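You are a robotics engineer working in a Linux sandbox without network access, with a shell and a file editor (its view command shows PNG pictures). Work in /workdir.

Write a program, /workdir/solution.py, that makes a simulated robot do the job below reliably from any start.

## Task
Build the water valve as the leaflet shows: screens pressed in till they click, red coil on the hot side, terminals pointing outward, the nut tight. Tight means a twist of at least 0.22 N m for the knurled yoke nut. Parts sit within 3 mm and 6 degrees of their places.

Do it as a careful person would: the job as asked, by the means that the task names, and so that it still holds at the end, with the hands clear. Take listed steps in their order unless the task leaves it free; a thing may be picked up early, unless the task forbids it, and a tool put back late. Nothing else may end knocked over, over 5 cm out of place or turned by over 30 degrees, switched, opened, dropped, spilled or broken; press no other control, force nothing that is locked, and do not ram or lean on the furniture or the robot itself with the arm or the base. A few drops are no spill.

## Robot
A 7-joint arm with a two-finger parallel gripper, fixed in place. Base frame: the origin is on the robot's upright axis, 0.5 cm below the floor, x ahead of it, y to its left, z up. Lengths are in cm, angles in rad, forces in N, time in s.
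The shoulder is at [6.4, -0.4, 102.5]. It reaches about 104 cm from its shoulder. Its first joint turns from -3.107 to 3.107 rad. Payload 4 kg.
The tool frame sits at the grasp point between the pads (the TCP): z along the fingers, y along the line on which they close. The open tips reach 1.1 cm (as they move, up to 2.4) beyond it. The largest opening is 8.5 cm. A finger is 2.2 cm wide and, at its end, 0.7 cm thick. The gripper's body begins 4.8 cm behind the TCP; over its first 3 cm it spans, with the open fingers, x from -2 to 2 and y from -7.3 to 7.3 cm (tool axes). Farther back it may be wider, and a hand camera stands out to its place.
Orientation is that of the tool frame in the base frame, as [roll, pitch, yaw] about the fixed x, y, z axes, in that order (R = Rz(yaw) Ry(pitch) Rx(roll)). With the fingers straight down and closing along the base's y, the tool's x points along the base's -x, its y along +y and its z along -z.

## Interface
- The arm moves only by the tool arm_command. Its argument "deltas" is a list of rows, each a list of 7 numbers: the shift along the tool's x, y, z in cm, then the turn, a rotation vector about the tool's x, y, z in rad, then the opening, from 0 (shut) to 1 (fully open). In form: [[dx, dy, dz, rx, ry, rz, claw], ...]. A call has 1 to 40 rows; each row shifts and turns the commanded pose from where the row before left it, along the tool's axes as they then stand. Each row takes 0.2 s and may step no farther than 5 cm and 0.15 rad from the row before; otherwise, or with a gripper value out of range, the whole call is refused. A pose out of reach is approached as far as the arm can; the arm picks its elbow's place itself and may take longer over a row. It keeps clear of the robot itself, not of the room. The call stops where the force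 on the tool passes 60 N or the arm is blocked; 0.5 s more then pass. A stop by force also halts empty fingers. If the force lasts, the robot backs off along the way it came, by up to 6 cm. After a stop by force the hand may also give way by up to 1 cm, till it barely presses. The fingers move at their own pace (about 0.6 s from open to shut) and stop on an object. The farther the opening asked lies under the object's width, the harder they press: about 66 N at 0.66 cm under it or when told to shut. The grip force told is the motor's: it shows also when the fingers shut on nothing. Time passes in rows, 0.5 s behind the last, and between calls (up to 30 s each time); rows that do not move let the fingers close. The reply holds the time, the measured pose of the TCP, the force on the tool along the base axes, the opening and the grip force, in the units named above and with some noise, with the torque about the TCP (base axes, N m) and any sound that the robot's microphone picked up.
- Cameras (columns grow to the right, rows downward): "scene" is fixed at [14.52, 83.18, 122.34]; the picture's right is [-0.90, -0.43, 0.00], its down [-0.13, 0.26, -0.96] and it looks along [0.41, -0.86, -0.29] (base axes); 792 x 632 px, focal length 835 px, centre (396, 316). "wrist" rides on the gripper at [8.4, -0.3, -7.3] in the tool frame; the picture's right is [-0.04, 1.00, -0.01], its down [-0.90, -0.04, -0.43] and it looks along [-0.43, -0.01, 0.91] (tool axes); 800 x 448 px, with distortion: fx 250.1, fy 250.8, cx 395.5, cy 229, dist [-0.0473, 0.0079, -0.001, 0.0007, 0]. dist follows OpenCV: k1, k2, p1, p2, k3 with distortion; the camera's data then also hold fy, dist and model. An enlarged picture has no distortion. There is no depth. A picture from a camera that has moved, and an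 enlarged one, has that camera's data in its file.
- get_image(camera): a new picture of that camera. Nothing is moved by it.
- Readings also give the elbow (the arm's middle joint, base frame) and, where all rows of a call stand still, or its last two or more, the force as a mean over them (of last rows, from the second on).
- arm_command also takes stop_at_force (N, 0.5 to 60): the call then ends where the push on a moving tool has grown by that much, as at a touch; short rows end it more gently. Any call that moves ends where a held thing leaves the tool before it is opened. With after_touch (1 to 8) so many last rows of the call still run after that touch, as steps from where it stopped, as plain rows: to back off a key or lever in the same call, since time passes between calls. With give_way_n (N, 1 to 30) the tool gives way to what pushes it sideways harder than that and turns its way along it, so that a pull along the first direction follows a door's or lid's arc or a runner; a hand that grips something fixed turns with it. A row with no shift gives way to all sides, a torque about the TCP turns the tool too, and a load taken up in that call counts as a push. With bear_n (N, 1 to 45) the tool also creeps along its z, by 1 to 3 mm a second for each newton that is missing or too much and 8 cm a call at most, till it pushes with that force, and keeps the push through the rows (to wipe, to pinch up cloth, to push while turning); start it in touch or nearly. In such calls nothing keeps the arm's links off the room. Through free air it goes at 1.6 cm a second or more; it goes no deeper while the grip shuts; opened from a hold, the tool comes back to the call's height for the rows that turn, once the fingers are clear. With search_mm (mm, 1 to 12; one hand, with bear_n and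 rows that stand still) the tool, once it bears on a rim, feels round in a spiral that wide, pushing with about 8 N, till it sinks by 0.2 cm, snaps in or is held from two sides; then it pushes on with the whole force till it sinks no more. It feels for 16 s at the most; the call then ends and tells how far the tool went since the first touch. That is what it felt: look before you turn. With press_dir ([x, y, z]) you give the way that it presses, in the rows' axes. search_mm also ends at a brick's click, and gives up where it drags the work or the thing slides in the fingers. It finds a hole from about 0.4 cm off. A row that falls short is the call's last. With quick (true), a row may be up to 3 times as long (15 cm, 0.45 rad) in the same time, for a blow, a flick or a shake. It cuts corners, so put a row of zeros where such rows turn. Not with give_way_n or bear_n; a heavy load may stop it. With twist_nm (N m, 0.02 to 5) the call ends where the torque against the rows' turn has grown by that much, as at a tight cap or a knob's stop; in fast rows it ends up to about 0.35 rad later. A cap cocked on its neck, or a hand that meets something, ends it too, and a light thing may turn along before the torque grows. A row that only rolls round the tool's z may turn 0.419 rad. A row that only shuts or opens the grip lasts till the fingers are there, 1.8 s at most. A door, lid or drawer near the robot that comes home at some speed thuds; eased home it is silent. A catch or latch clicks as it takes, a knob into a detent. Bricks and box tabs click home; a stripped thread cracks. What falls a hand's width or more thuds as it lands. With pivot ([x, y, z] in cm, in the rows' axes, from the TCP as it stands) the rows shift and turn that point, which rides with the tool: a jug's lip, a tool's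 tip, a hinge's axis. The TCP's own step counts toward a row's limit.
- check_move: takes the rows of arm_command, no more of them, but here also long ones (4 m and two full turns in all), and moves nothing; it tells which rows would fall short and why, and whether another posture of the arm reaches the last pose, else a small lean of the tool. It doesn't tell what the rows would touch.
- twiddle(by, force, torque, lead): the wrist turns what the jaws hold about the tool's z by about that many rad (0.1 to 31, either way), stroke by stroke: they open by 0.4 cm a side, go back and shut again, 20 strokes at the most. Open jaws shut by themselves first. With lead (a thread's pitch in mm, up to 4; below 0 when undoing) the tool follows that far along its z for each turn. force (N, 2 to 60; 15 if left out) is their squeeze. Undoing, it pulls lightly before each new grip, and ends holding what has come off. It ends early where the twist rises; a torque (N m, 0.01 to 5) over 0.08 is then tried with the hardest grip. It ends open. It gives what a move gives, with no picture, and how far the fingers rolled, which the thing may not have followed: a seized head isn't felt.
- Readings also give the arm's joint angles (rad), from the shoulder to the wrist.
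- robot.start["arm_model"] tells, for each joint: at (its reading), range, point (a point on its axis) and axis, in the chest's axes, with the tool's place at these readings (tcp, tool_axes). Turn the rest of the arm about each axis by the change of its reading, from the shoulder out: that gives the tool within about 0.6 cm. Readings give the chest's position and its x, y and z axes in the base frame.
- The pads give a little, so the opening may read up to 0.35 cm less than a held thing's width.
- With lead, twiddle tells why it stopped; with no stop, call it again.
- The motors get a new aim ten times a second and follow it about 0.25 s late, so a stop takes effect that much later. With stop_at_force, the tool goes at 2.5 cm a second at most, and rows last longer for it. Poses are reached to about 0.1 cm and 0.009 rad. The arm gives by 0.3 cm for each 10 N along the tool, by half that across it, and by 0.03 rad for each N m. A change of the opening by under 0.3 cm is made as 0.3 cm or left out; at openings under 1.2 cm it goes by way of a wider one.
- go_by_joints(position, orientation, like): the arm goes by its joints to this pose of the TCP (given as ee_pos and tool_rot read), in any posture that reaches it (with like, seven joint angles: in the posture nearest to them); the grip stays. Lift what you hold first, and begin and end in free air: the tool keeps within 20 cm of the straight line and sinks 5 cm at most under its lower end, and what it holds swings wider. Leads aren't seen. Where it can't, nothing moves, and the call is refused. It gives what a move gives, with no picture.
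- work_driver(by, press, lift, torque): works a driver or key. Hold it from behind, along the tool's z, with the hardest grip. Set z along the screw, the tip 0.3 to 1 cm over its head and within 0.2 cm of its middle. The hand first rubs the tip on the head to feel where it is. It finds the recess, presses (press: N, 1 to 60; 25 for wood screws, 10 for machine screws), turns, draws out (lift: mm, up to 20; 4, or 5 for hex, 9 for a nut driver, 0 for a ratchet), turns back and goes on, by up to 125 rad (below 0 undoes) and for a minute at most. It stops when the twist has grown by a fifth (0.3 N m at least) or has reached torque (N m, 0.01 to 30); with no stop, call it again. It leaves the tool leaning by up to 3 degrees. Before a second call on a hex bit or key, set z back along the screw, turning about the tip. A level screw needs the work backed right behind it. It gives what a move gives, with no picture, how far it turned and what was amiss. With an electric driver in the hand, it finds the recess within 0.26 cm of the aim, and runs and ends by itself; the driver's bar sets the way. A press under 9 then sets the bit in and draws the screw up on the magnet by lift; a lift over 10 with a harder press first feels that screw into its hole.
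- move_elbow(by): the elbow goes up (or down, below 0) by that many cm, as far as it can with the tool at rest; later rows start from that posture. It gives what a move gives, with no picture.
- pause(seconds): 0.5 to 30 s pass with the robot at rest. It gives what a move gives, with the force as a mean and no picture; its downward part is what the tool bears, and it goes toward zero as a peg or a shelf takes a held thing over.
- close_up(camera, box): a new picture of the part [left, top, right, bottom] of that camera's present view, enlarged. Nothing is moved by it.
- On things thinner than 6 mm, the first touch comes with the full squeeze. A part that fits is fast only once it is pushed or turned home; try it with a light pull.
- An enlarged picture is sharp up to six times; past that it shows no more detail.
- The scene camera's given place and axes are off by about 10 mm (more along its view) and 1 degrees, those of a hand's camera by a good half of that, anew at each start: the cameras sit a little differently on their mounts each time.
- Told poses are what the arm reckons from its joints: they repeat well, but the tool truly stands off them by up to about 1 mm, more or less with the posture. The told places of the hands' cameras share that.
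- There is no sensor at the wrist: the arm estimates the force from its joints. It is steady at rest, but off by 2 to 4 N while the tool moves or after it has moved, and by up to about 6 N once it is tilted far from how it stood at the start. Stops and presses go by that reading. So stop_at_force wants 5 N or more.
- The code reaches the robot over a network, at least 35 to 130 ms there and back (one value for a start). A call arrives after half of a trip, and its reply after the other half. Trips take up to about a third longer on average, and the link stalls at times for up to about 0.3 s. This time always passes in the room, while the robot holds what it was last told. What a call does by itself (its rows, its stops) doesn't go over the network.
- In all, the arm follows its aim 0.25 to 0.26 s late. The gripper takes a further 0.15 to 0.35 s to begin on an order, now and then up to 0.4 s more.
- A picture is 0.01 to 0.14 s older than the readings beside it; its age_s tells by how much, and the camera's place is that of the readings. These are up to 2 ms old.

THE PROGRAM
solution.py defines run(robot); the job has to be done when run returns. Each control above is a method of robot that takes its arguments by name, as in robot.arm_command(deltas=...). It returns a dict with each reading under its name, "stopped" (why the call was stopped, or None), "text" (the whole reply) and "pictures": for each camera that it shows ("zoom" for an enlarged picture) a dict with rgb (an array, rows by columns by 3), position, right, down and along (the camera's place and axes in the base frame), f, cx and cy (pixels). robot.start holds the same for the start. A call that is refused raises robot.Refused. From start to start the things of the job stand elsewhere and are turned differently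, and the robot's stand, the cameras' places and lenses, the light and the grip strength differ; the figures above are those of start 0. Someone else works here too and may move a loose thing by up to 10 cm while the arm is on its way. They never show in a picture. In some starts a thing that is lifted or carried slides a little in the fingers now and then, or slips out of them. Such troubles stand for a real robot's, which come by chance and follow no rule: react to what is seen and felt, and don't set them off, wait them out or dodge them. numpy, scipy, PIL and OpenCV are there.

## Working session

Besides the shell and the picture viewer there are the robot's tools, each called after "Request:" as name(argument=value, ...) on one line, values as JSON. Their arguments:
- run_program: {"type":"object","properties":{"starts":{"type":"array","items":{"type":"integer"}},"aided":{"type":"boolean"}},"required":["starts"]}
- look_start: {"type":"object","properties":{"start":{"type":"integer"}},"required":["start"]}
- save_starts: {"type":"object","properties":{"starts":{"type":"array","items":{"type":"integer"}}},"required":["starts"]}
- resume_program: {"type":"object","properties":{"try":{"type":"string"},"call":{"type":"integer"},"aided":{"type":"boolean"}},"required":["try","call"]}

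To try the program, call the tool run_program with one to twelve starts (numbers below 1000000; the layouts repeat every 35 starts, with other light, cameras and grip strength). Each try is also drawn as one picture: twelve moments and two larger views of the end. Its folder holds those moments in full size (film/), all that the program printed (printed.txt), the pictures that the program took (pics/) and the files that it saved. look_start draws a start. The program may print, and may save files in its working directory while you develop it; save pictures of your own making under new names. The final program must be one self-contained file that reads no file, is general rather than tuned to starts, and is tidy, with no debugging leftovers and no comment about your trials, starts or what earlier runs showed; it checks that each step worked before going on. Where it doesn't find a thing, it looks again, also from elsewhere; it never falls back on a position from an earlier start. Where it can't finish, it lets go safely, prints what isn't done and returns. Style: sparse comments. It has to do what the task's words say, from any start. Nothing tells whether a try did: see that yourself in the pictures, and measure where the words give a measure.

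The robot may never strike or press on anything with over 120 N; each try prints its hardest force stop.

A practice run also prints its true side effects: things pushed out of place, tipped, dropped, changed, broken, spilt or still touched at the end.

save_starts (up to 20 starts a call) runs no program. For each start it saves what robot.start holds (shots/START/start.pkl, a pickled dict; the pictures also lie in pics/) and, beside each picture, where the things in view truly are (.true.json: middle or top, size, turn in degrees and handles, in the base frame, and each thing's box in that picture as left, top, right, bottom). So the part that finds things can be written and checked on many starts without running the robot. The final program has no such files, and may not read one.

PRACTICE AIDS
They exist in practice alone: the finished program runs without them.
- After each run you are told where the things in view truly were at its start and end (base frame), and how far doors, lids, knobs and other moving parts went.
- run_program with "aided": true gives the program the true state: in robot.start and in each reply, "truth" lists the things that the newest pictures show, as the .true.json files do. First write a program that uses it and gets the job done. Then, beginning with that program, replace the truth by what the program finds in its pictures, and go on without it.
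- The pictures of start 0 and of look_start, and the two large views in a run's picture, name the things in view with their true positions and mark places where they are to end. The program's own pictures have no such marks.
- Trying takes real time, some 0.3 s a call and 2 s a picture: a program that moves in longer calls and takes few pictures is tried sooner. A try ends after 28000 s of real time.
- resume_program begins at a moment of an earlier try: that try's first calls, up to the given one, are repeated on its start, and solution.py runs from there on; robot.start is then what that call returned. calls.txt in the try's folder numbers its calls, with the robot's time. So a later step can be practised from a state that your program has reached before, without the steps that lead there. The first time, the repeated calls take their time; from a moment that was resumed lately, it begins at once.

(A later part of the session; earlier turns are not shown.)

```bash
cd /workdir && ls -la . src dev tmp && cat dev/build.sh && wc -l src/*.py
```

```text
.:
total 132
drwxr-xr-x 10 agent agent  4096 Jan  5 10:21 .
drwxr-xr-x 22 root  root   4096 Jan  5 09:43 ..
drwxr-xr-x  2 agent agent  4096 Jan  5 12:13 __pycache__
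drwxr-xr-x  2 agent agent  4096 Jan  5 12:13 dev
drwxr-xr-x  2 agent agent  4096 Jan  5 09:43 pics
drwxr-xr-x 27 agent agent  4096 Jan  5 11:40 runs
drwxr-xr-x 44 agent agent  4096 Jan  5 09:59 shots
-rw-r--r--  1 agent agent 83579 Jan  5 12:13 solution.py
drwxr-xr-x  2 agent agent  4096 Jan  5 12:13 src
drwxr-xr-x  3 agent agent  4096 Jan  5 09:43 start0
drwxr-xr-x  2 agent agent  4096 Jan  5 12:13 tmp

dev:
total 44
drwxr-xr-x  2 agent agent 4096 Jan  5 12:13 .
drwxr-xr-x 10 agent agent 4096 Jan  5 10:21 ..
-rw-r--r--  1 agent agent 2480 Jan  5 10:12 base0.py
-rwxr-xr-x  1 agent agent  251 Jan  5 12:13 build.sh
-rw-r--r--  1 agent agent 1528 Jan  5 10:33 drv_collect.py
-rw-r--r--  1 agent agent 1529 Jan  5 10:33 drv_log.py
-rw-r--r--  1 agent agent  230 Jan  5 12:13 drv_main.py
-rw-r--r--  1 agent agent  655 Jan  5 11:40 drv_nut.py
-rw-r--r--  1 agent agent 2639 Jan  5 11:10 drv_phys.py
-rw-r--r--  1 agent agent 1351 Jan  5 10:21 drv_survey.py
-rw-r--r--  1 agent agent 2972 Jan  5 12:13 lib.py

src:
total 112
drwxr-xr-x  2 agent agent  4096 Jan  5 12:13 .
drwxr-xr-x 10 agent agent  4096 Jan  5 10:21 ..
-rw-r--r--  1 agent agent  1507 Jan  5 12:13 10_geom.py
-rw-r--r--  1 agent agent  4384 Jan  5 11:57 20_shape.py
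-rw-r--r--  1 agent agent  5219 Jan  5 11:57 30_parts.py
-rw-r--r--  1 agent agent 12925 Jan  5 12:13 40_view.py
-rw-r--r--  1 agent agent  3687 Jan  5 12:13 45_thing.py
-rw-r--r--  1 agent agent  6776 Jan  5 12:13 50_arm.py
-rw-r--r--  1 agent agent  8303 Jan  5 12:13 60_room.py
-rw-r--r--  1 agent agent 11388 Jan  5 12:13 70_cell.py
-rw-r--r--  1 agent agent  7116 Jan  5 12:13 80_find.py
-rw-r--r--  1 agent agent 20501 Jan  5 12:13 90_build.py

tmp:
total 828
drwxr-xr-x  2 agent agent   4096 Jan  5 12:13 .
drwxr-xr-x 10 agent agent   4096 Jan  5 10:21 ..
-rw-r--r--  1 agent agent 344532 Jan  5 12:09 m.jpg
-rw-r--r--  1 agent agent 427505 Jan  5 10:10 m2.jpg
-rw-r--r--  1 agent agent    624 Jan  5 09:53 mont.py
-rw-r--r--  1 agent agent   2131 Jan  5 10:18 t1.py
-rw-r--r--  1 agent agent    849 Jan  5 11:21 t10.py
-rw-r--r--  1 agent agent    791 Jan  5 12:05 t11.py
-rw-r--r--  1 agent agent    997 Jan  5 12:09 t12.py
-rw-r--r--  1 agent agent   1268 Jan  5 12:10 t13.py
-rw-r--r--  1 agent agent   1124 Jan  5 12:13 t14.py
-rw-r--r--  1 agent agent   2180 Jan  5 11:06 t2.py
-rw-r--r--  1 agent agent    693 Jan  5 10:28 t3.py
-rw-r--r--  1 agent agent   1438 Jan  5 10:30 t4.py
-rw-r--r--  1 agent agent   1229 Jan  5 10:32 t5.py
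-rw-r--r--  1 agent agent   1271 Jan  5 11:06 t6.py
-rw-r--r--  1 agent agent    404 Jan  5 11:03 t7.py
-rw-r--r--  1 agent agent   1051 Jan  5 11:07 t8.py
-rw-r--r--  1 agent agent   3383 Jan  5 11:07 t9.py
#!/bin/sh
cd /workdir
if [ -n "$1" ]; then cat src/*.py > solution.py; echo "import pickle" >> solution.py; for f in "$@"; do cat dev/drv_$f.py >> solution.py; done
else cat src/*.py | grep -v '#D$' > solution.py; fi
python3 -m py_compile solution.py
   73 src/10_geom.py
   97 src/20_shape.py
  106 src/30_parts.py
  227 src/40_view.py
   82 src/45_thing.py
  146 src/50_arm.py
  140 src/60_room.py
  212 src/70_cell.py
  135 src/80_find.py
  418 src/90_build.py
 1636 total
```

```bash
cd /workdir && cat src/0*.py src/10_geom.py src/20_shape.py src/30_parts.py 2>/dev/null
```

```text
"""Builds the water valve: screens, diaphragms, plungers, guides, coils, yoke, nut. Lengths in cm."""
import itertools
from collections import Counter
from contextlib import suppress
from functools import cached_property

import cv2
import numpy as np
from numpy.linalg import inv, norm
from scipy import ndimage
from scipy.spatial.transform import Rotation

PI = np.pi
UP = np.array([0., 0., 1.])


class Failed(Exception):
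    """A step did not work; it may be tried again."""


# ---------------------------------------------------------------- frames

def frame(shift=(0, 0, 0), turn=(0, 0, 0)):
    T = np.eye(4)
    T[:3, :3] = cv2.Rodrigues(np.array(turn, float))[0]
    T[:3, 3] = shift
    return T


def spin(yaw):
    return frame(turn=(0, 0, yaw))


def pitch(angle):
    return frame(turn=(0, angle, 0))


def raised(T, height):
    return frame((0, 0, height)) @ T


def apply(T, points):
    return np.asarray(points, float) @ T[:3, :3].T + T[:3, 3]


def rotvec(T):
    return Rotation.from_matrix(T[:3, :3]).as_rotvec()


def wrap(angle):
    return (angle + PI) % (2 * PI) - PI


def bearing(v):
    return np.arctan2(v[1], v[0])


def dot(a, b):
    return (a * b).sum(-1)


def unit(v):
    return v / np.maximum(norm(v, axis=-1, keepdims=True), 1e-9)


def ramp(x, low, high):
    return np.clip((x - low) / (high - low), 0, 1)


def circle(radius, z, x=0., y=0., n=24):
    a = np.arange(n) * 2 * PI / n
    return np.c_[x + radius * np.cos(a), y + radius * np.sin(a), np.full(n, z)]


# ---------------------------------------------------------------- shapes

class Shape:
    """Upright cylinders and boxes, with the edges that a camera can see on them."""

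    def __init__(self, colour=None, step=.12):
        self.colour, self.step = colour, step
        self.cylinders, self.boxes, self.hulls = [], [], []
        self.points, self.tangents = np.zeros((0, 3)), np.zeros((0, 3))

    def _edge(self, points, tangents):
        self.points = np.r_[self.points, points]
        self.tangents = np.r_[self.tangents, np.broadcast_to(tangents, points.shape)]
        return self

    def _along(self, a, b):
        a, b = np.array(a, float), np.array(b, float)
        n = max(1, round(norm(b - a) / self.step))
        return a + np.outer((np.arange(n) + .5) / n, b - a)

    def line(self, *corners):
        for a, b in zip(corners, corners[1:]):
            self._edge(self._along(a, b), unit(np.subtract(b, a)))
        return self

    def ring(self, radius, z, x=0., y=0.):
        points = circle(radius, z, x, y, max(20, round(2 * PI * radius / self.step)))
        return self._edge(points, np.cross(UP, points - (x, y, z)) / radius)

    def cylinder(self, radius, z0, z1, x=0., y=0., rims=(0, 1), bore=0.):
        self.cylinders.append((radius, z0, z1, np.array([x, y]), bore))
        self.hulls.append(np.r_[circle(radius, z0, x, y), circle(radius, z1, x, y)])
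        for i in rims:
            self.ring(radius, (z0, z1)[i], x, y)
        return self

    def box(self, xs, ys, zs, edges=True):
        corners = np.array(list(itertools.product(xs, ys, zs)), float)
        self.boxes.append((corners.min(0), corners.max(0)))
        self.hulls.append(corners)
        for a, b in itertools.combinations(corners, 2):
            if edges and np.count_nonzero(a != b) == 1:
                self.line(a, b)
        return self

    def hides(self, points, eye, slack=0.012):
        ray = eye - points
        ray[np.abs(ray) < 1e-9] = 1e-9
        hidden = np.zeros(len(points), bool)
        for low, high in self.boxes:
            a, b = (low + slack - points) / ray, (high - slack - points) / ray
            hidden |= np.maximum(np.minimum(a, b).max(1), 0) < np.maximum(a, b).min(1)
        flat = (ray[:, :2] ** 2).sum(1)
        for radius, z0, z1, centre, bore in self.cylinders:
            off = points[:, :2] - centre
            mid = -(off * ray[:, :2]).sum(1) / flat
            outer, inner = (np.sqrt(np.maximum(mid ** 2 - ((off ** 2).sum(1) - r ** 2) / flat, 0))
                            for r in (radius - slack, bore + slack))
            a, b = (z0 + slack - points[:, 2]) / ray[:, 2], (z1 - slack - points[:, 2]) / ray[:, 2]
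            enter = np.maximum(np.maximum(mid - outer, np.minimum(a, b)), 0)
            leave = np.minimum(mid + outer, np.maximum(a, b))
            hidden |= (enter < leave) & ((enter < mid - inner) | (leave > mid + inner))
        return hidden

    def edges(self, eye):
        points, tangents = [self.points], [self.tangents]
        for radius, z0, z1, centre, _ in self.cylinders:
            off = eye[:2] - centre
            if norm(off) > 1.5 * radius:
                for a in bearing(off) + np.arccos(radius / norm(off)) * np.array([-1, 1]):
                    x, y = centre + radius * np.array([np.cos(a), np.sin(a)])
                    points.append(self._along((x, y, z0), (x, y, z1)))
                    tangents.append(np.broadcast_to(UP, points[-1].shape))
        points, tangents = np.concatenate(points), np.concatenate(tangents)
        seen = ~self.hides(points, eye)
        return points[seen], tangents[seen]

    def distance(self, points):
        gaps = [np.maximum(low - points, points - high) for low, high in self.boxes]
        gaps += [np.stack([norm(points[..., :2] - centre, axis=-1) - radius,
                           np.maximum(z0 - points[..., 2], points[..., 2] - z1)], -1)
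                 for radius, z0, z1, centre, _ in self.cylinders]
        return np.min([norm(np.maximum(gap, 0), axis=-1) + np.minimum(gap.max(-1), 0) for gap in gaps], 0)

    @cached_property
    def corners(self):
        return np.concatenate(self.hulls)

    @cached_property
    def centre(self):
        return (self.corners.min(0) + self.corners.max(0)) / 2 * UP

    @cached_property
    def radius(self):
        return norm(self.corners - self.centre, axis=1).max()


# ---------------------------------------------------------------- the kit, at a scale of one

SIDE, INLET_X, RACK_HOLE = 3., -5.2, 2.2
PLATE_TOP, BOWL_FLOOR, BOWL_RIM, INLET_RIM, STUD_TOP = .4, 3., 3.8, 5.2, 8.9


def valve_shape():
    shape = Shape(step=.15).box((-3.8, -1.6), (-6, 6), (.4, .8), edges=False)
    shape.box((-1, 1), (-3, 3), (.4, 2.4), edges=False).box((0, 4.8), (-.8, .8), (.8, 2.4), edges=False)
    shape.cylinder(.3, 4.2, STUD_TOP, rims=())
    for y in (-SIDE, SIDE):
        shape.box((INLET_X, 0), (y - 1, y + 1), (.4, 2.4), edges=False)
        shape.cylinder(1.56, .4, BOWL_RIM, 0, y, rims=(1,), bore=1.2).ring(1.145, 3.67, 0, y).ring(.177, BOWL_FLOOR, 0, y)
        shape.cylinder(1.35, .4, 5.17, INLET_X, y, rims=(1,), bore=1.1).ring(1.022, 5.1, INLET_X, y)
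        shape.cylinder(1.6, 2.87, 3.27, INLET_X, y)
        shape.line(*[(-7.9 + .7 * a, y + 1.8 * b, .41) for a, b in ((1, 1), (1, -1), (-1, -1), (-1, 1), (1, 1))])
    shape.step = .5
    return shape.box((-9, 4.6), (-8, 8), (0, .31))


def coil_shape(colour):
    shape = Shape(colour, .2).box((-1.43, 1.43), (-1.33, 1.33), (.03, 2.53))
    shape.box((1.43, 2.09), (-.98, .98), (.9, 1.96))
    for y in (-.55, .55):
        shape.box((2.1, 3.), (y - .03, y + .03), (1.1, 1.7))
    shape.step = .07
    return shape.ring(.643, 2.6).ring(.643, 0)


def yoke_shape():
    shape = Shape('grey', .2).box((-4.4, 4.4), (-1.2, 1.2), (0, .2), edges=False)
    for side in (-1, 1):
        shape.box((-4.38, 4.38), (side * 1.11, side * 1.3), (.03, 1.05))
        for z in (0, .2):
            shape.line((side * 4.4, -1.1, z), (side * 4.4, 1.1, z))
    shape.step = .08
    for radius, x in ((.685, -SIDE), (.375, 0), (.685, SIDE)):
        shape.ring(radius, .2, x).ring(radius, 0, x)
    return shape


SHAPES = {
    'valve': valve_shape(),
    'screen': Shape('yellow').cylinder(.995, .09, .59).ring(.79, .59)
                     .box((-.725, .725), (-.145, .145), (.57, 1.97)),
    'diaphragm': Shape('black').cylinder(1.123, 0, .2, rims=(1,))
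                        .cylinder(.6, .2, 1.7, rims=(1,), bore=.42).ring(.36, 1.63),
    'plunger': Shape('grey', .08).cylinder(.33, .1, 2.7).ring(.265, 2.8).ring(.265, 0),
    'guide': Shape('yellow').cylinder(1.1, .07, 1.9).cylinder(.6, 1.9, 5.3).ring(.4, 5.5),
    'red coil': coil_shape('red'),
    'blue coil': coil_shape('blue'),
    'yoke': yoke_shape(),
    'nut': Shape('black').cylinder(.8, 0, 1.45, rims=(0,)).cylinder(1.39, 1.48, 2.43, rims=(0,))
                  .ring(1.342, 2.5).ring(.327, 2.5).ring(.327, 0),
    'rack': Shape('grey', .2).box((-4, 4), (-1.6, 1.6), (0, 1.4)).ring(.39, 1.4, -RACK_HOLE).ring(.39, 1.4, RACK_HOLE),
}

# Ways to hold a part, the one for fitting first: closing axis (None on a round face), width,
# the point between the pads and how far the fingertips go past it.
COIL_GRIPS = [(1, 2.8, (0, 0, 1.4), .8), (0, 4.5, (.75, 0, 1.4), .7), (2, 2.6, (0, 0, 1.3), .7)]
GRIPS = {
    'screen': [(1, .3, (0, 0, 1.6), .4), (None, 2., (0, 0, .4), .3)],
    'diaphragm': [(None, 1.2, (0, 0, 1.35), .38), (None, 2.24, (0, 0, .15), .4)],
    'plunger': [(None, .66, (0, 0, 2.25), .6), (None, .66, (0, 0, 2.2), .2)],
    'guide': [(None, 1.2, (0, 0, 4.), .9), (None, 1.2, (0, 0, 3.6), .5), (None, 2.2, (0, 0, 1.3), .7)],
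    'red coil': COIL_GRIPS,
    'blue coil': COIL_GRIPS,
    'yoke': [(1, 2.6, (0, 0, .6), .35), (2, 1.1, (0, .6, .55), 1.), (2, 1.1, (0, -.6, .55), 1.)],
    'nut': [(None, 2.8, (0, 0, 1.95), .5), (None, 1.6, (0, 0, .6), .5)],
}

# In the valve's frame: x of the seat, the height of the part's foot there, and where the way in begins.
SEATS = {
    'screen': (INLET_X, 4.4, INLET_RIM), 'diaphragm': (0, BOWL_FLOOR, BOWL_RIM), 'plunger': (0, 3.8, 4.7),
    'guide': (0, 3.25, 6.6), 'red coil': (0, 5.15, 8.75), 'blue coil': (0, 5.15, 8.75), 'yoke': (0, 7.75, STUD_TOP),
    'nut': (0, 7.95, STUD_TOP),
}

# Ways in which a thing can lie: its tilt, and its roll about its own axis, in degrees.
COIL_RESTS = [(0, 0), (180, 0), (90, 90), (90, -90), (-90, 0)]
RESTS = {
    'screen': [(0, 0), (121, 90), (100, 0), (90, 45), (90, 90), (90, 135)], 'diaphragm': [(0, 0), (109, 0), (180, 0)],
    'plunger': [(0, 0), (90, 0)], 'guide': [(0, 0), (97, 0)], 'red coil': COIL_RESTS, 'blue coil': COIL_RESTS,
    'yoke': [(0, 0), (180, 0), (90, 90)], 'nut': [(0, 0), (90, 0), (68, 0), (180, 0)], 'rack': [(0, 0)],
}
ROUND = ('diaphragm', 'plunger', 'guide', 'nut')


def finger_shape(width):
    """The two fingers, in the tool's frame."""
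    shape, tip = Shape(), tip_reach(width)
    for side in (-1, 1):
        inner, outer = side * width / 2, side * (width / 2 + .65)
        shape.line((1.1, outer, tip - 1.6), (1.1, outer, tip - .5)).line((-1.1, inner, tip - 3.3), (-1.1, inner, tip - .5))
        shape.line((.96, inner, tip - .14), (.96, outer, tip - .14)).line((-.6, inner, tip), (.6, inner, tip))
    return shape


def finger_cover(width):
    shape, tip = Shape(), tip_reach(width)
    for side in (-1, 1):
        shape.box((-1.15, 1.1), side * (width / 2 + np.array([-.05, .72])), (tip - 6, tip), edges=False)
        shape.box((-1, 1), side * (width / 2 + np.array([.3, 1.5])), (tip - 6, tip - 1.6), edges=False)
    return shape
```

```bash
cd /workdir && cat src/40_view.py src/45_thing.py src/50_arm.py
```

```text
# ---------------------------------------------------------------- pictures

class View:
    """A picture and the told pose of its camera."""

    def __init__(self, picture):
        self.rgb = np.ascontiguousarray(picture['rgb'], np.uint8)
        self.size = np.array(self.rgb.shape[1::-1])
        self.focal = np.array([picture['f'], picture.get('fy', picture['f'])], float)
        self.centre = np.array([picture['cx'], picture['cy']], float)
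        self.dist = np.array(picture.get('dist', np.zeros(5)), float)
        axes = np.array([picture['right'], picture['down'], picture['along']], float).T
        self.told = frame(picture['position'], Rotation.from_matrix(axes).as_rotvec())
        self.pose, self.covers = self.told, []

    def pixels(self, points):
        """Pixels of points that are given in the camera's frame."""
        depth = np.maximum(points[..., 2], .1)
        x, y = np.clip(points[..., 0] / depth, -4, 4), np.clip(points[..., 1] / depth, -4, 4)
        if self.dist.any():
            k1, k2, p1, p2, k3 = self.dist
            rr = x * x + y * y
            gain = np.maximum(1 + rr * (k1 + rr * (k2 + rr * k3)), .7)
            x, y = (x * gain + 2 * p1 * x * y + p2 * (rr + 2 * x * x),
                    y * gain + 2 * p2 * x * y + p1 * (rr + 2 * y * y))
        return np.stack([x, y], -1) * self.focal + self.centre

    def project(self, points):
        return self.pixels(apply(inv(self.pose), points))

    def inside(self, uv, margin=0):
        return ((uv >= margin) & (uv <= self.size - 1 - margin)).all(-1)

    def on_level(self, uv, z):
        """Where the rays of these pixels meet the height z."""
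        uv = np.asarray(uv, float)
        rays = np.concatenate([(uv - self.centre) / self.focal, np.ones(uv.shape[:-1] + (1,))], -1)
        for _ in range(25 if self.dist.any() else 0):
            rays[..., :2] -= .4 * (self.pixels(rays) - uv) / self.focal
        rays = rays @ self.pose[:3, :3].T
        return self.pose[:3, 3] + rays * (z - self.pose[2, 3]) / np.minimum(rays[..., 2:], -.05)

    @cached_property
    def log(self):
        return np.log(cv2.GaussianBlur(self.rgb.astype(np.float32), (0, 0), .7) + 25)

    @cached_property
    def colours(self):
        """For each colour class a map from 0 to 1. The table is the picture's main green-blue tint."""
        soft = cv2.GaussianBlur(self.rgb.astype(np.float32), (0, 0), .6 if self.dist.any() else 1.2)
        red, green, blue = np.moveaxis(np.log(soft + 8), -1, 0)
        cool, cold, light = green - red, blue - green, soft[..., 1:].max(-1)
        likely = (cool > .16) & (cold > -.8 * cool) & (cold < .7 * cool) & (light > 40)
        if likely.mean() < .01:
            likely = cool >= np.percentile(cool, 99)
        a, b = max(np.median(cool[likely]), .2), np.median(cold[likely])
        tint, bluer = (a * cool + b * cold) / (a * a + b * b), (a * cold - b * cool) / np.hypot(a, b)
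        dim = min(.62 * np.percentile(light[likely], 15), 48)
        maps = {
            'table': ramp(tint, .48, .72) * ramp(bluer, .3, .2) * ramp(bluer, -.22, -.12) * ramp(light, .8 * dim, 1.1 * dim),
            'yellow': ramp(cold - .3 * min(b, 0), -.22, -.4) * ramp(cool + .6 * cold, .1, -.05) * ramp(cool - cold, -.3, -.1),
            'red': ramp(cool, -.25, -.45) * ramp(cool - cold, -.15, -.35),
            'blue': ramp(bluer, .19, .29) * ramp(cold, .2, .32) * ramp(cool, -.15, 0)}
        maps['grey'] = np.clip(1 - sum(maps.values()), 0, 1)
        dark = ramp(np.log((light + 8) / (np.percentile(light[likely], 75) + 8)), 0, -1.6)
        maps['black'] = maps['grey'] * (.45 + .55 * dark) + .15 * maps['table'] * dark
        return {name: m.astype(np.float32) for name, m in maps.items()}

    def sample(self, image, points):
        uv = self.project(points)
        u, v = np.moveaxis(np.clip(np.round(uv), 0, self.size - 1).astype(int), -1, 0)
        return (image[v, u].T * self.inside(uv).T).T

    @cached_property
    def grain(self):
        """The direction of the edge at each pixel, as a complex number of twice the angle."""
        z = ((cv2.Sobel(self.log, -1, 1, 0) + 1j * cv2.Sobel(self.log, -1, 0, 1)) ** 2).sum(-1)
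        return (z / (np.abs(z) + .3 ** 2)).astype(np.complex64)

    def best_overlay(self, uv, normals, reach, step):
        """Shifts, turns and scales an outline as a whole to where it lies best on the edges."""
        grain = cv2.GaussianBlur(self.grain.view(np.float32).reshape(*self.grain.shape, 2), (0, 0), .7 * step)
        grain = np.pad(grain[..., 0] + 1j * grain[..., 1], 1)
        line = np.arange(-int(reach / step), int(reach / step) + 1) * step
        shifts = (line[:, None] + 1j * line).ravel()
        points, every = uv @ (1, 1j), len(uv) // 250 + 1
        middle, facing = points.mean(), (normals @ (1, -1j))[::every] ** 2
        notch = 1.2 * step / max(np.std(points), step)
        sizes, turns = (np.arange(-int(most / notch), int(most / notch) + 1) * notch for most in (.14, .05))
        best = (-np.inf, points)
        for factor in np.exp(sizes[:, None] + 1j * turns).ravel():
            if abs(factor - 1) * np.std(points) < .5 * reach:
                moved = middle + (points - middle) * factor
                at = moved[::every] + shifts[:, None]
                u, v = (np.clip(a + 1.5, 0, n + 1).astype(int) for a, n in zip((at.real, at.imag), self.size))
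                scores = (grain[v, u] @ facing).real * (1 - .15 * np.abs(shifts / reach) ** 2)
                best = max(best, (scores.max(), moved + shifts[scores.argmax()]), key=lambda b: b[0])
        return np.c_[best[1].real, best[1].imag]

    def nearest_edges(self, uv, normals, reach):
        """Distance along each normal to the likeliest edge, and how clear that edge is."""
        step = max(.5, reach / 10)
        offsets = np.arange(-26, 27) * step
        sideways = np.linspace(-1, 1, 5)[:, None, None, None] * (2 + step) * (normals[:, ::-1] * (1, -1))[:, None]
        grid = (uv[:, None] + offsets[:, None] * normals[:, None] + sideways).astype(np.float32)
        profile = cv2.remap(self.log, grid.reshape(-1, len(offsets), 2), None, cv2.INTER_LINEAR,
                            borderMode=cv2.BORDER_REPLICATE).reshape(5, len(uv), -1, 3).mean(0)
        slope = ndimage.gaussian_filter1d(profile, 1., axis=1, order=1, mode='nearest')
        strength = norm(slope - .5 * slope.mean(-1, keepdims=True), axis=-1) / min(step, 1.)
        clear = strength ** 2 / (strength ** 2 + .025 ** 2)
        peak = strength >= ndimage.maximum_filter1d(strength, 3, axis=1)
        merit = peak * clear * strength ** .25 * np.exp(-.5 * (offsets / reach) ** 2)
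        rows, best = np.arange(len(uv)), merit[:, 1:-1].argmax(1) + 1
        a, b, c = (strength[rows, best + k] for k in (-1, 0, 1))
        fine = np.clip((a - c) / np.minimum(2 * (a - 2 * b + c), -1e-9), -.5, .5)
        return offsets[best] + fine * step, clear[rows, best] * (merit[rows, best] > 0)


def outline(view, shape, M, covers=()):
    """The visible edge points of a shape that M puts in the camera's frame, their pixels and normals."""
    points, tangents = shape.edges(inv(M)[:3, 3])
    uv = view.pixels(apply(M, points))
    keep = view.inside(uv, 3)
    for cover, C in covers:
        keep &= ~cover.hides(apply(inv(C) @ M, points), inv(C)[:3, 3])
    points, tangents, uv = points[keep], tangents[keep], uv[keep]
    along = unit(view.pixels(apply(M, points + .01 * tangents)) - uv)
    return points, uv, along[:, ::-1] * (1, -1)


def fit(scene, spread, reaches=(.15, .1, .06, .04, .025, .02), start=None):
    """Adjusts x till the shapes of scene(x), a list of (view, shape, M, covers), lie on the pictures' edges.

    spread is how far each entry of x may lie from zero, reaches how far edges are sought in each round.
    Gives x and, for each item, the share of edges found.
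    """
    spread = np.array(spread, float)
    free = np.flatnonzero(spread)
    x = np.zeros(len(spread)) if start is None else np.array(start, float)
    for reach in reaches:
        matches, weights, widths, shares = [], [], [], []
        for view, shape, M, covers in scene(x):
            points, uv, normals = outline(view, shape, M, covers)
            offset = clear = np.zeros(0)
            zoom = width = 1.
            if len(points):
                zoom = view.focal[0] / max(apply(M, points)[:, 2].mean(), 1.)
                width = max(1.5, reach * zoom)
                offset, clear = view.nearest_edges(uv, normals, width)
                if reach > .25:
                    offset = ((view.best_overlay(uv, normals, width, max(.09 * zoom, 1.)) - uv) * normals).sum(1)
                    clear = np.ones(len(uv))
            matches.append((points, uv + offset[:, None] * normals, normals / zoom))
            weights.append(clear)
            widths.append(np.full(len(points), .7 * width / zoom))
            shares.append((np.sqrt(clear) * (np.abs(offset) < width)).sum() / max(len(points), 12))

        def misses(x):
            return np.concatenate([((view.pixels(apply(M, points)) - goal) * normals).sum(1)
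                                   for (view, _, M, _), (points, goal, normals) in zip(scene(x), matches)])

        weights, widths, miss = np.concatenate(weights), np.concatenate(widths), misses(x)
        J = np.array([(misses(x + 1e-4 * np.eye(len(x))[i]) - miss) / 1e-4 for i in free]).T
        change = np.zeros(len(free))
        for soften in (4, 2, 1, 1):
            w = weights / (1 + ((miss + J @ change) / widths / soften) ** 2) ** 2 / (3 * widths) ** 2
            change = -np.linalg.solve((J.T * w) @ J + np.diag(spread[free] ** -2.),
                                      (J.T * w) @ miss + x[free] / spread[free] ** 2)
        x[free] += change
    return x, np.array(shares)



def edge_match(view, shape, M, covers=()):
    """For each visible point of a shape's outline, how well an edge in the picture follows it; 1 at best."""
    _, uv, normals = outline(view, shape, M, covers)
    leeway = max(1., .025 * view.focal[0] / max(M[2, 3], 1.))
    at = np.round(uv + leeway * np.linspace(-1, 1, 5)[:, None, None] * normals)
    u, v = np.clip(at, 0, view.size - 1).astype(int).T
    return (view.grain[v, u].T * (normals @ (1, -1j)) ** 2).real.max(0)


def silhouette(shape, to_pixels, size):
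    """Weights that give the mean inside a shape's silhouette less the mean just outside it."""
    mask = np.zeros((size, size), np.uint8)
    for hull in shape.hulls:
        cv2.fillConvexPoly(mask, cv2.convexHull(np.int32(np.round(16 * to_pixels(hull)))), 1, shift=4)
    border = cv2.dilate(mask, np.ones((7, 7), np.uint8)) - mask
    return np.float32(mask / mask.sum() - border / max(border.sum(), 1))


class Patch:
    """A small, coarse cut-out of a view round a thing, for matching the thing's colour and outline."""
    SIZE = 57

    def __init__(self, view, thing, reach=0.):
        self.view = view
        off = apply(inv(view.pose), thing.middle)
        self.step = thing.radius * view.focal[0] * norm(off) / off[2] ** 2 / 24
        self.margin = int(24 * reach / thing.radius)
        self.corner = view.project(thing.middle) - self.SIZE // 2 * self.step
        layers = np.dstack([view.colours[thing.shape.colour], view.grain.real, view.grain.imag])
        size, fine = self.SIZE + 2 * self.margin, int(self.step) + 1
        origin = self.corner - (self.margin + .5 - .5 / fine) * self.step
        layers = cv2.warpAffine(layers, np.c_[np.eye(2) * self.step / fine, origin], (size * fine,) * 2,
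                                flags=cv2.INTER_LINEAR | cv2.WARP_INVERSE_MAP)
        self.layers = cv2.resize(layers, (size, size), interpolation=cv2.INTER_AREA)
        self.layers[..., 1:] = cv2.GaussianBlur(self.layers, (0, 0), .9)[..., 1:] * max(1, .55 * self.step)

    def to_pixels(self, thing):
        return lambda points: (self.view.project(apply(thing.frame, points)) - self.corner) / self.step

    def contrast(self, thing):
        return (silhouette(thing.shape, self.to_pixels(thing), self.SIZE) * self.layers[..., 0]).sum()

    def best_place(self, thing):
        """The thing, shifted sideways to where it matches best."""
        view, pattern = self.view, np.zeros((self.SIZE,) * 2, complex)
        _, uv, normals = outline(view, thing.shape, inv(view.pose) @ thing.frame)
        u, v = np.clip(np.round((uv - self.corner) / self.step), 0, self.SIZE - 1).astype(int).T
        np.add.at(pattern, (v, u), (normals @ (1, 1j)) ** 2 / max(len(uv), 20))
        pattern = np.dstack([silhouette(thing.shape, self.to_pixels(thing), self.SIZE), pattern.real, pattern.imag])
        _, score, _, at = cv2.minMaxLoc(cv2.matchTemplate(self.layers, np.float32(pattern), cv2.TM_CCORR))
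        middle = view.on_level(view.project(thing.middle) + np.subtract(at, self.margin) * self.step, thing.middle[2])
        return thing.at(frame(middle - thing.middle) @ thing.pose, score)


# ---------------------------------------------------------------- recognising things

FINE = (.2, .12, .08, .05, .03, .02)


class Thing:
    """A part, the rack or the valve's body at a pose; scale holds the kit's factors across and upright."""

    def __init__(self, kind, pose, scale, score=0.):
        self.kind, self.pose, self.scale, self.score = kind, pose, scale, score
        self.shape = SHAPES[kind]
        self.stretch = np.diag([scale[0], scale[0], scale[1], 1])
        self.radius = self.shape.radius * max(scale)

    @property
    def frame(self):
        return self.pose @ self.stretch

    @property
    def middle(self):
        return apply(self.frame, self.shape.centre)

    @property
    def corners(self):
        return apply(self.frame, self.shape.corners)

    @property
    def tilt(self):
        return np.arccos(np.clip(self.pose[2, 2], -1, 1))

    @property
    def grips(self):
        return [(axis, width * self.scale[int(axis == 2)], apply(self.stretch, point), bite * self.scale[1])
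                for axis, width, point, bite in GRIPS[self.kind]]

    def __repr__(self): return f'{self.kind}{round(np.degrees(self.tilt))}:{self.score:.2f}@{np.round(self.middle, 1)}'  #D
    def at(self, pose, score=0.):
        return Thing(self.kind, pose, self.scale, score)

    def moved(self, shift, turn, about):
        return self.at(frame(about + shift, turn) @ frame(-about) @ self.pose)

    def distance(self, points):
        return self.shape.distance(apply(inv(self.frame), points)) * self.scale[0]

    def seen_in(self, view, others=()):
        camera = inv(view.pose)
        return view, self.shape, camera @ self.frame, view.covers + [(other.shape, camera @ other.frame) for other in others]


def refine(thing, views, spread, reaches=FINE, others=()):
    """The thing fitted to the edges; spread limits its shift and its turn. Its score tells the match."""
    x = fit(lambda x: [thing.moved(x[:3], x[3:], thing.middle).seen_in(view, others) for view in views], spread, reaches)[0]
    found = thing.moved(x[:3], x[3:], thing.middle)
    matches = np.concatenate([edge_match(*found.seen_in(view, others)) for view in views])
    found.score = matches.sum() / max(len(matches), 25 * len(views))
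    return found


def with_colour(thing, views):
    """Lets the colour count in a thing's score, and gives the benefit of a doubt to standing upright."""
    contrast = np.mean([Patch(view, thing).contrast(thing) for view in views])
    return thing.at(thing.pose, .7 * thing.score + .3 * contrast + .03 * (thing.tilt < .1))


def recognise(views, place, kinds, scale, reach, others=()):
    """Ways in which things of these kinds may lie near a place, the likeliest first."""
    found = []
    for kind, (tilt, roll) in [(kind, rest) for kind in kinds for rest in RESTS[kind]]:
        thing = Thing(kind, pitch(np.radians(tilt)) @ spin(np.radians(roll)), scale)
        thing.pose = frame(place - (*thing.middle[:2], thing.corners[:, 2].min() * (tilt != 0))) @ thing.pose
        count = 1 if kind in ROUND and tilt % 180 == 0 else 36
        turned = [thing.moved(0, (0, 0, 2 * PI * i / count), thing.middle) for i in range(count)]
        guesses = [patch.best_place(one) for patch in [Patch(view, thing, reach) for view in views] for one in turned]
        several = len(views) > 1
        spread = (.3, .3, .4 * several, *[.05 * several * (tilt != 0)] * 2, .1 * (count > 1))
        thing = refine(max(guesses, key=lambda guess: guess.score), views, spread,
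                       (.6,) * several + (.2,) + FINE, others)
        found.append(with_colour(thing, views))
    return sorted(found, key=lambda thing: -thing.score)


# ---------------------------------------------------------------- arm

DOWN = np.diag([-1., 1., -1., 1.])
WIDEST = 8.5
LEANS = (0, .1, -.1, .2, -.2, .3, -.3, .45, -.45, .6, -.6, .75, .9, 1.05)


def tool_pose(place, yaw, lean=0.):
    """Fingers down; at yaw 0 the camera is on the -x side, and a positive lean lifts the camera."""
    return frame(place) @ spin(yaw) @ pitch(lean) @ DOWN


def yaw_and_swing(T):
    _, _, z, w = Rotation.from_matrix((T @ DOWN)[:3, :3]).as_quat()
    yaw = 2 * np.arctan2(z, w)
    return yaw, rotvec(spin(-yaw) @ T @ DOWN)


def tip_reach(width):
    """How far the fingertips stand beyond the TCP at this opening."""
    return np.sqrt(5.72 ** 2 - (width / 2 - .55) ** 2) - 3.29


def hand_balls(width):
    """Balls (x, y, z, radius) in the tool's frame that enclose fingers, camera and wrist."""
    half, tip = width / 2, tip_reach(width)
    side = [(x, half + .33, tip - z, .4) for x in (-.7, 0, .7) for z in (.4, 1.2)]
    side += [(0, half + .6, tip - 2.5, 1.), (0, half + .7, tip - 3.7, 1.1), (0, half + 1.5, tip - 5.3, 1.6),
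             (0, 3.5 + .4 * half, -5.4, 2.), (0, 4.3 + .24 * half, -7.8, 2.), (5.5, 2.5, -17, 2.8)]
    middle = [(0, 0, -6.8, 2.), (0, 0, -11, 4.2), (0, 0, -15, 4.6), (0, 0, -20, 4.7), (0, 0, -25, 4.7),
              (0, 0, -31, 5.5), (9, 0, -8.8, 3.2), (6, 0, -12, 2.5)]
    return np.r_[side, np.multiply(side, (1, -1, 1, 1)), middle]


class Arm:
    """Moves the tool through absolute poses and keeps the latest readings."""

    def __init__(self, robot):
        self.robot, self.sounds = robot, ''
        self.note(robot.start)
        self.aim = self.pose.copy()
        self.opening = min(self.width, WIDEST)
        model = robot.start['arm_model']
        joints = np.array(model['point'], float)
        self.shoulder = np.array(robot.start['chest position']) + (*joints[0, :2], joints[1, 2])
        self.links = norm(np.diff([joints[1], joints[3], joints[5], model['tcp']], axis=0), axis=1)

    def note(self, reply):
        self.reply = reply
        self.pose = frame(reply['ee_pos'], Rotation.from_euler('xyz', reply['tool_rot']).as_rotvec())
        self.force = np.array(reply['force'], float)
        self.width = reply['grip_width']
        self.sounds += ' '.join(line for line in reply.get('text', '').splitlines() if line.startswith('heard'))
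        return reply

    def azimuth(self, place):
        return bearing(place[:2] - self.shoulder[:2])

    def limbs(self, poses):
        """Wrist and elbow, from the shoulder, when the tool is in these poses and the elbow is up."""
        upper, fore, hand = self.links
        wrist = poses[..., :3, 3] - hand * poses[..., :3, 2] - self.shoulder
        far = norm(wrist, axis=-1, keepdims=True)
        along = np.clip((upper ** 2 - fore ** 2 + far ** 2) / (2 * far), -upper, upper)
        above = unit(UP - wrist * wrist[..., 2:] / far ** 2)
        return wrist, along * wrist / far + np.sqrt(upper ** 2 - along ** 2) * above

    def wind(self, poses):
        """About where the last joint stands."""
        wrist, elbow = self.limbs(poses)
        hinge, level = np.cross(unit(wrist - elbow), poses[..., :3, 2]), unit(np.cross(UP, wrist))
        hinge += np.maximum(.2 - dot(hinge, level), 0)[..., None] * level
        return np.arctan2(dot(hinge, poses[..., :3, 0]), -dot(hinge, poses[..., :3, 1]))

    def slack(self, poses):
        """How far poses lie inside what the arm reaches with its wrist bent down; below zero they are outside."""
        wrist, elbow = self.limbs(poses)
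        far, forearm = norm(wrist, axis=-1), unit(wrist - elbow)
        bend = np.arccos(np.clip(dot(forearm, poses[..., :3, 2]), -1, 1))
        down = dot(np.cross(forearm, poses[..., :3, 2]), unit(np.cross(UP, wrist)))
        return np.min([sum(self.links[:2]) - 1.2 - far, far - 25.5, 20 * (2. - bend), 20 * (down - .2)], 0)

    def strain(self, poses):
        return 5 * np.maximum(-self.slack(poses), 0) + 40 * np.maximum(np.abs(self.wind(poses)) - 2.65, 0)

    def between(self, A, B, step=4., turn=.14):
        """Poses on the straight way from A to B, turning the way that the last joint allows."""
        (yaw, swing), (yaw_b, swing_b) = yaw_and_swing(A), yaw_and_swing(B)
        wind = self.wind(A)
        if A is self.aim:
            joint = self.reply['joint angles'][6]
            wind = joint + wrap(wind - joint)
        roll = self.wind(B) - wind + wrap(self.azimuth(B[:3, 3]) - self.azimuth(A[:3, 3]))
        roll += wrap(yaw_b - yaw - roll)
        shift = B[:3, 3] - A[:3, 3]
        n = int(max(norm(shift) / step, (abs(roll) + norm(swing_b - swing)) / turn)) + 1
        return [frame(A[:3, 3] + t * shift) @ spin(yaw + t * roll) @ frame(turn=swing + t * (swing_b - swing)) @ DOWN
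                for t in np.arange(1, n + 1) / n]

    def send(self, poses, **options):
        """Runs through the poses; gives the reason if the arm stopped short."""
        for first in range(0, len(poses), 40):
            rows = []
            for T in poses[first:first + 40]:
                step = inv(self.aim) @ T
                rows.append([round(float(v), 6) for v in (*step[:3, 3], *rotvec(step), self.opening / WIDEST)])
                self.aim = T
            stopped = self.note(self.robot.arm_command(deltas=rows, **options))['stopped']
            if stopped:
                self.aim = self.pose.copy()
                return stopped
        return None

    def go(self, *goals, step=4., **options):
        poses = [self.aim]
        for goal in goals:
            poses += self.between(poses[-1], goal, step)
        stopped = self.send(poses[1:] + [goals[-1]], **options)
        off = inv(self.aim) @ self.pose
        if norm(off[:3, 3]) > .2 or norm(rotvec(off)) > .012:
            self.aim = self.pose.copy()
        return stopped

    def grip(self, opening):
        self.opening = float(np.clip(opening, 0, WIDEST))
        self.send([self.aim] * 2)

    def twiddle(self, **options):
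        stopped = self.note(self.robot.twiddle(**options))['stopped']
        self.aim, self.opening = self.pose.copy(), self.width
        return stopped


def open_sight(view, mount, width):
    """Mask of the pixels that the hand does not cover; mount is the camera's pose in the tool's frame."""
    mask = np.ones(view.rgb.shape[:2], np.float32)
    ball = np.concatenate([circle(np.cos(a), np.sin(a), n=12) for a in np.linspace(-1.2, 1.2, 5)])
    for *centre, radius in hand_balls(width):
        if centre[0] < 4 and centre[2] > -12:
            points = apply(inv(mount), centre + (radius + 1.) * ball)
            uv = view.pixels(points[points[:, 2] > .5])
            if len(uv) > 2:
                cv2.fillConvexPoly(mask, cv2.convexHull(uv.astype(np.int32)), 0)
    return mask
```

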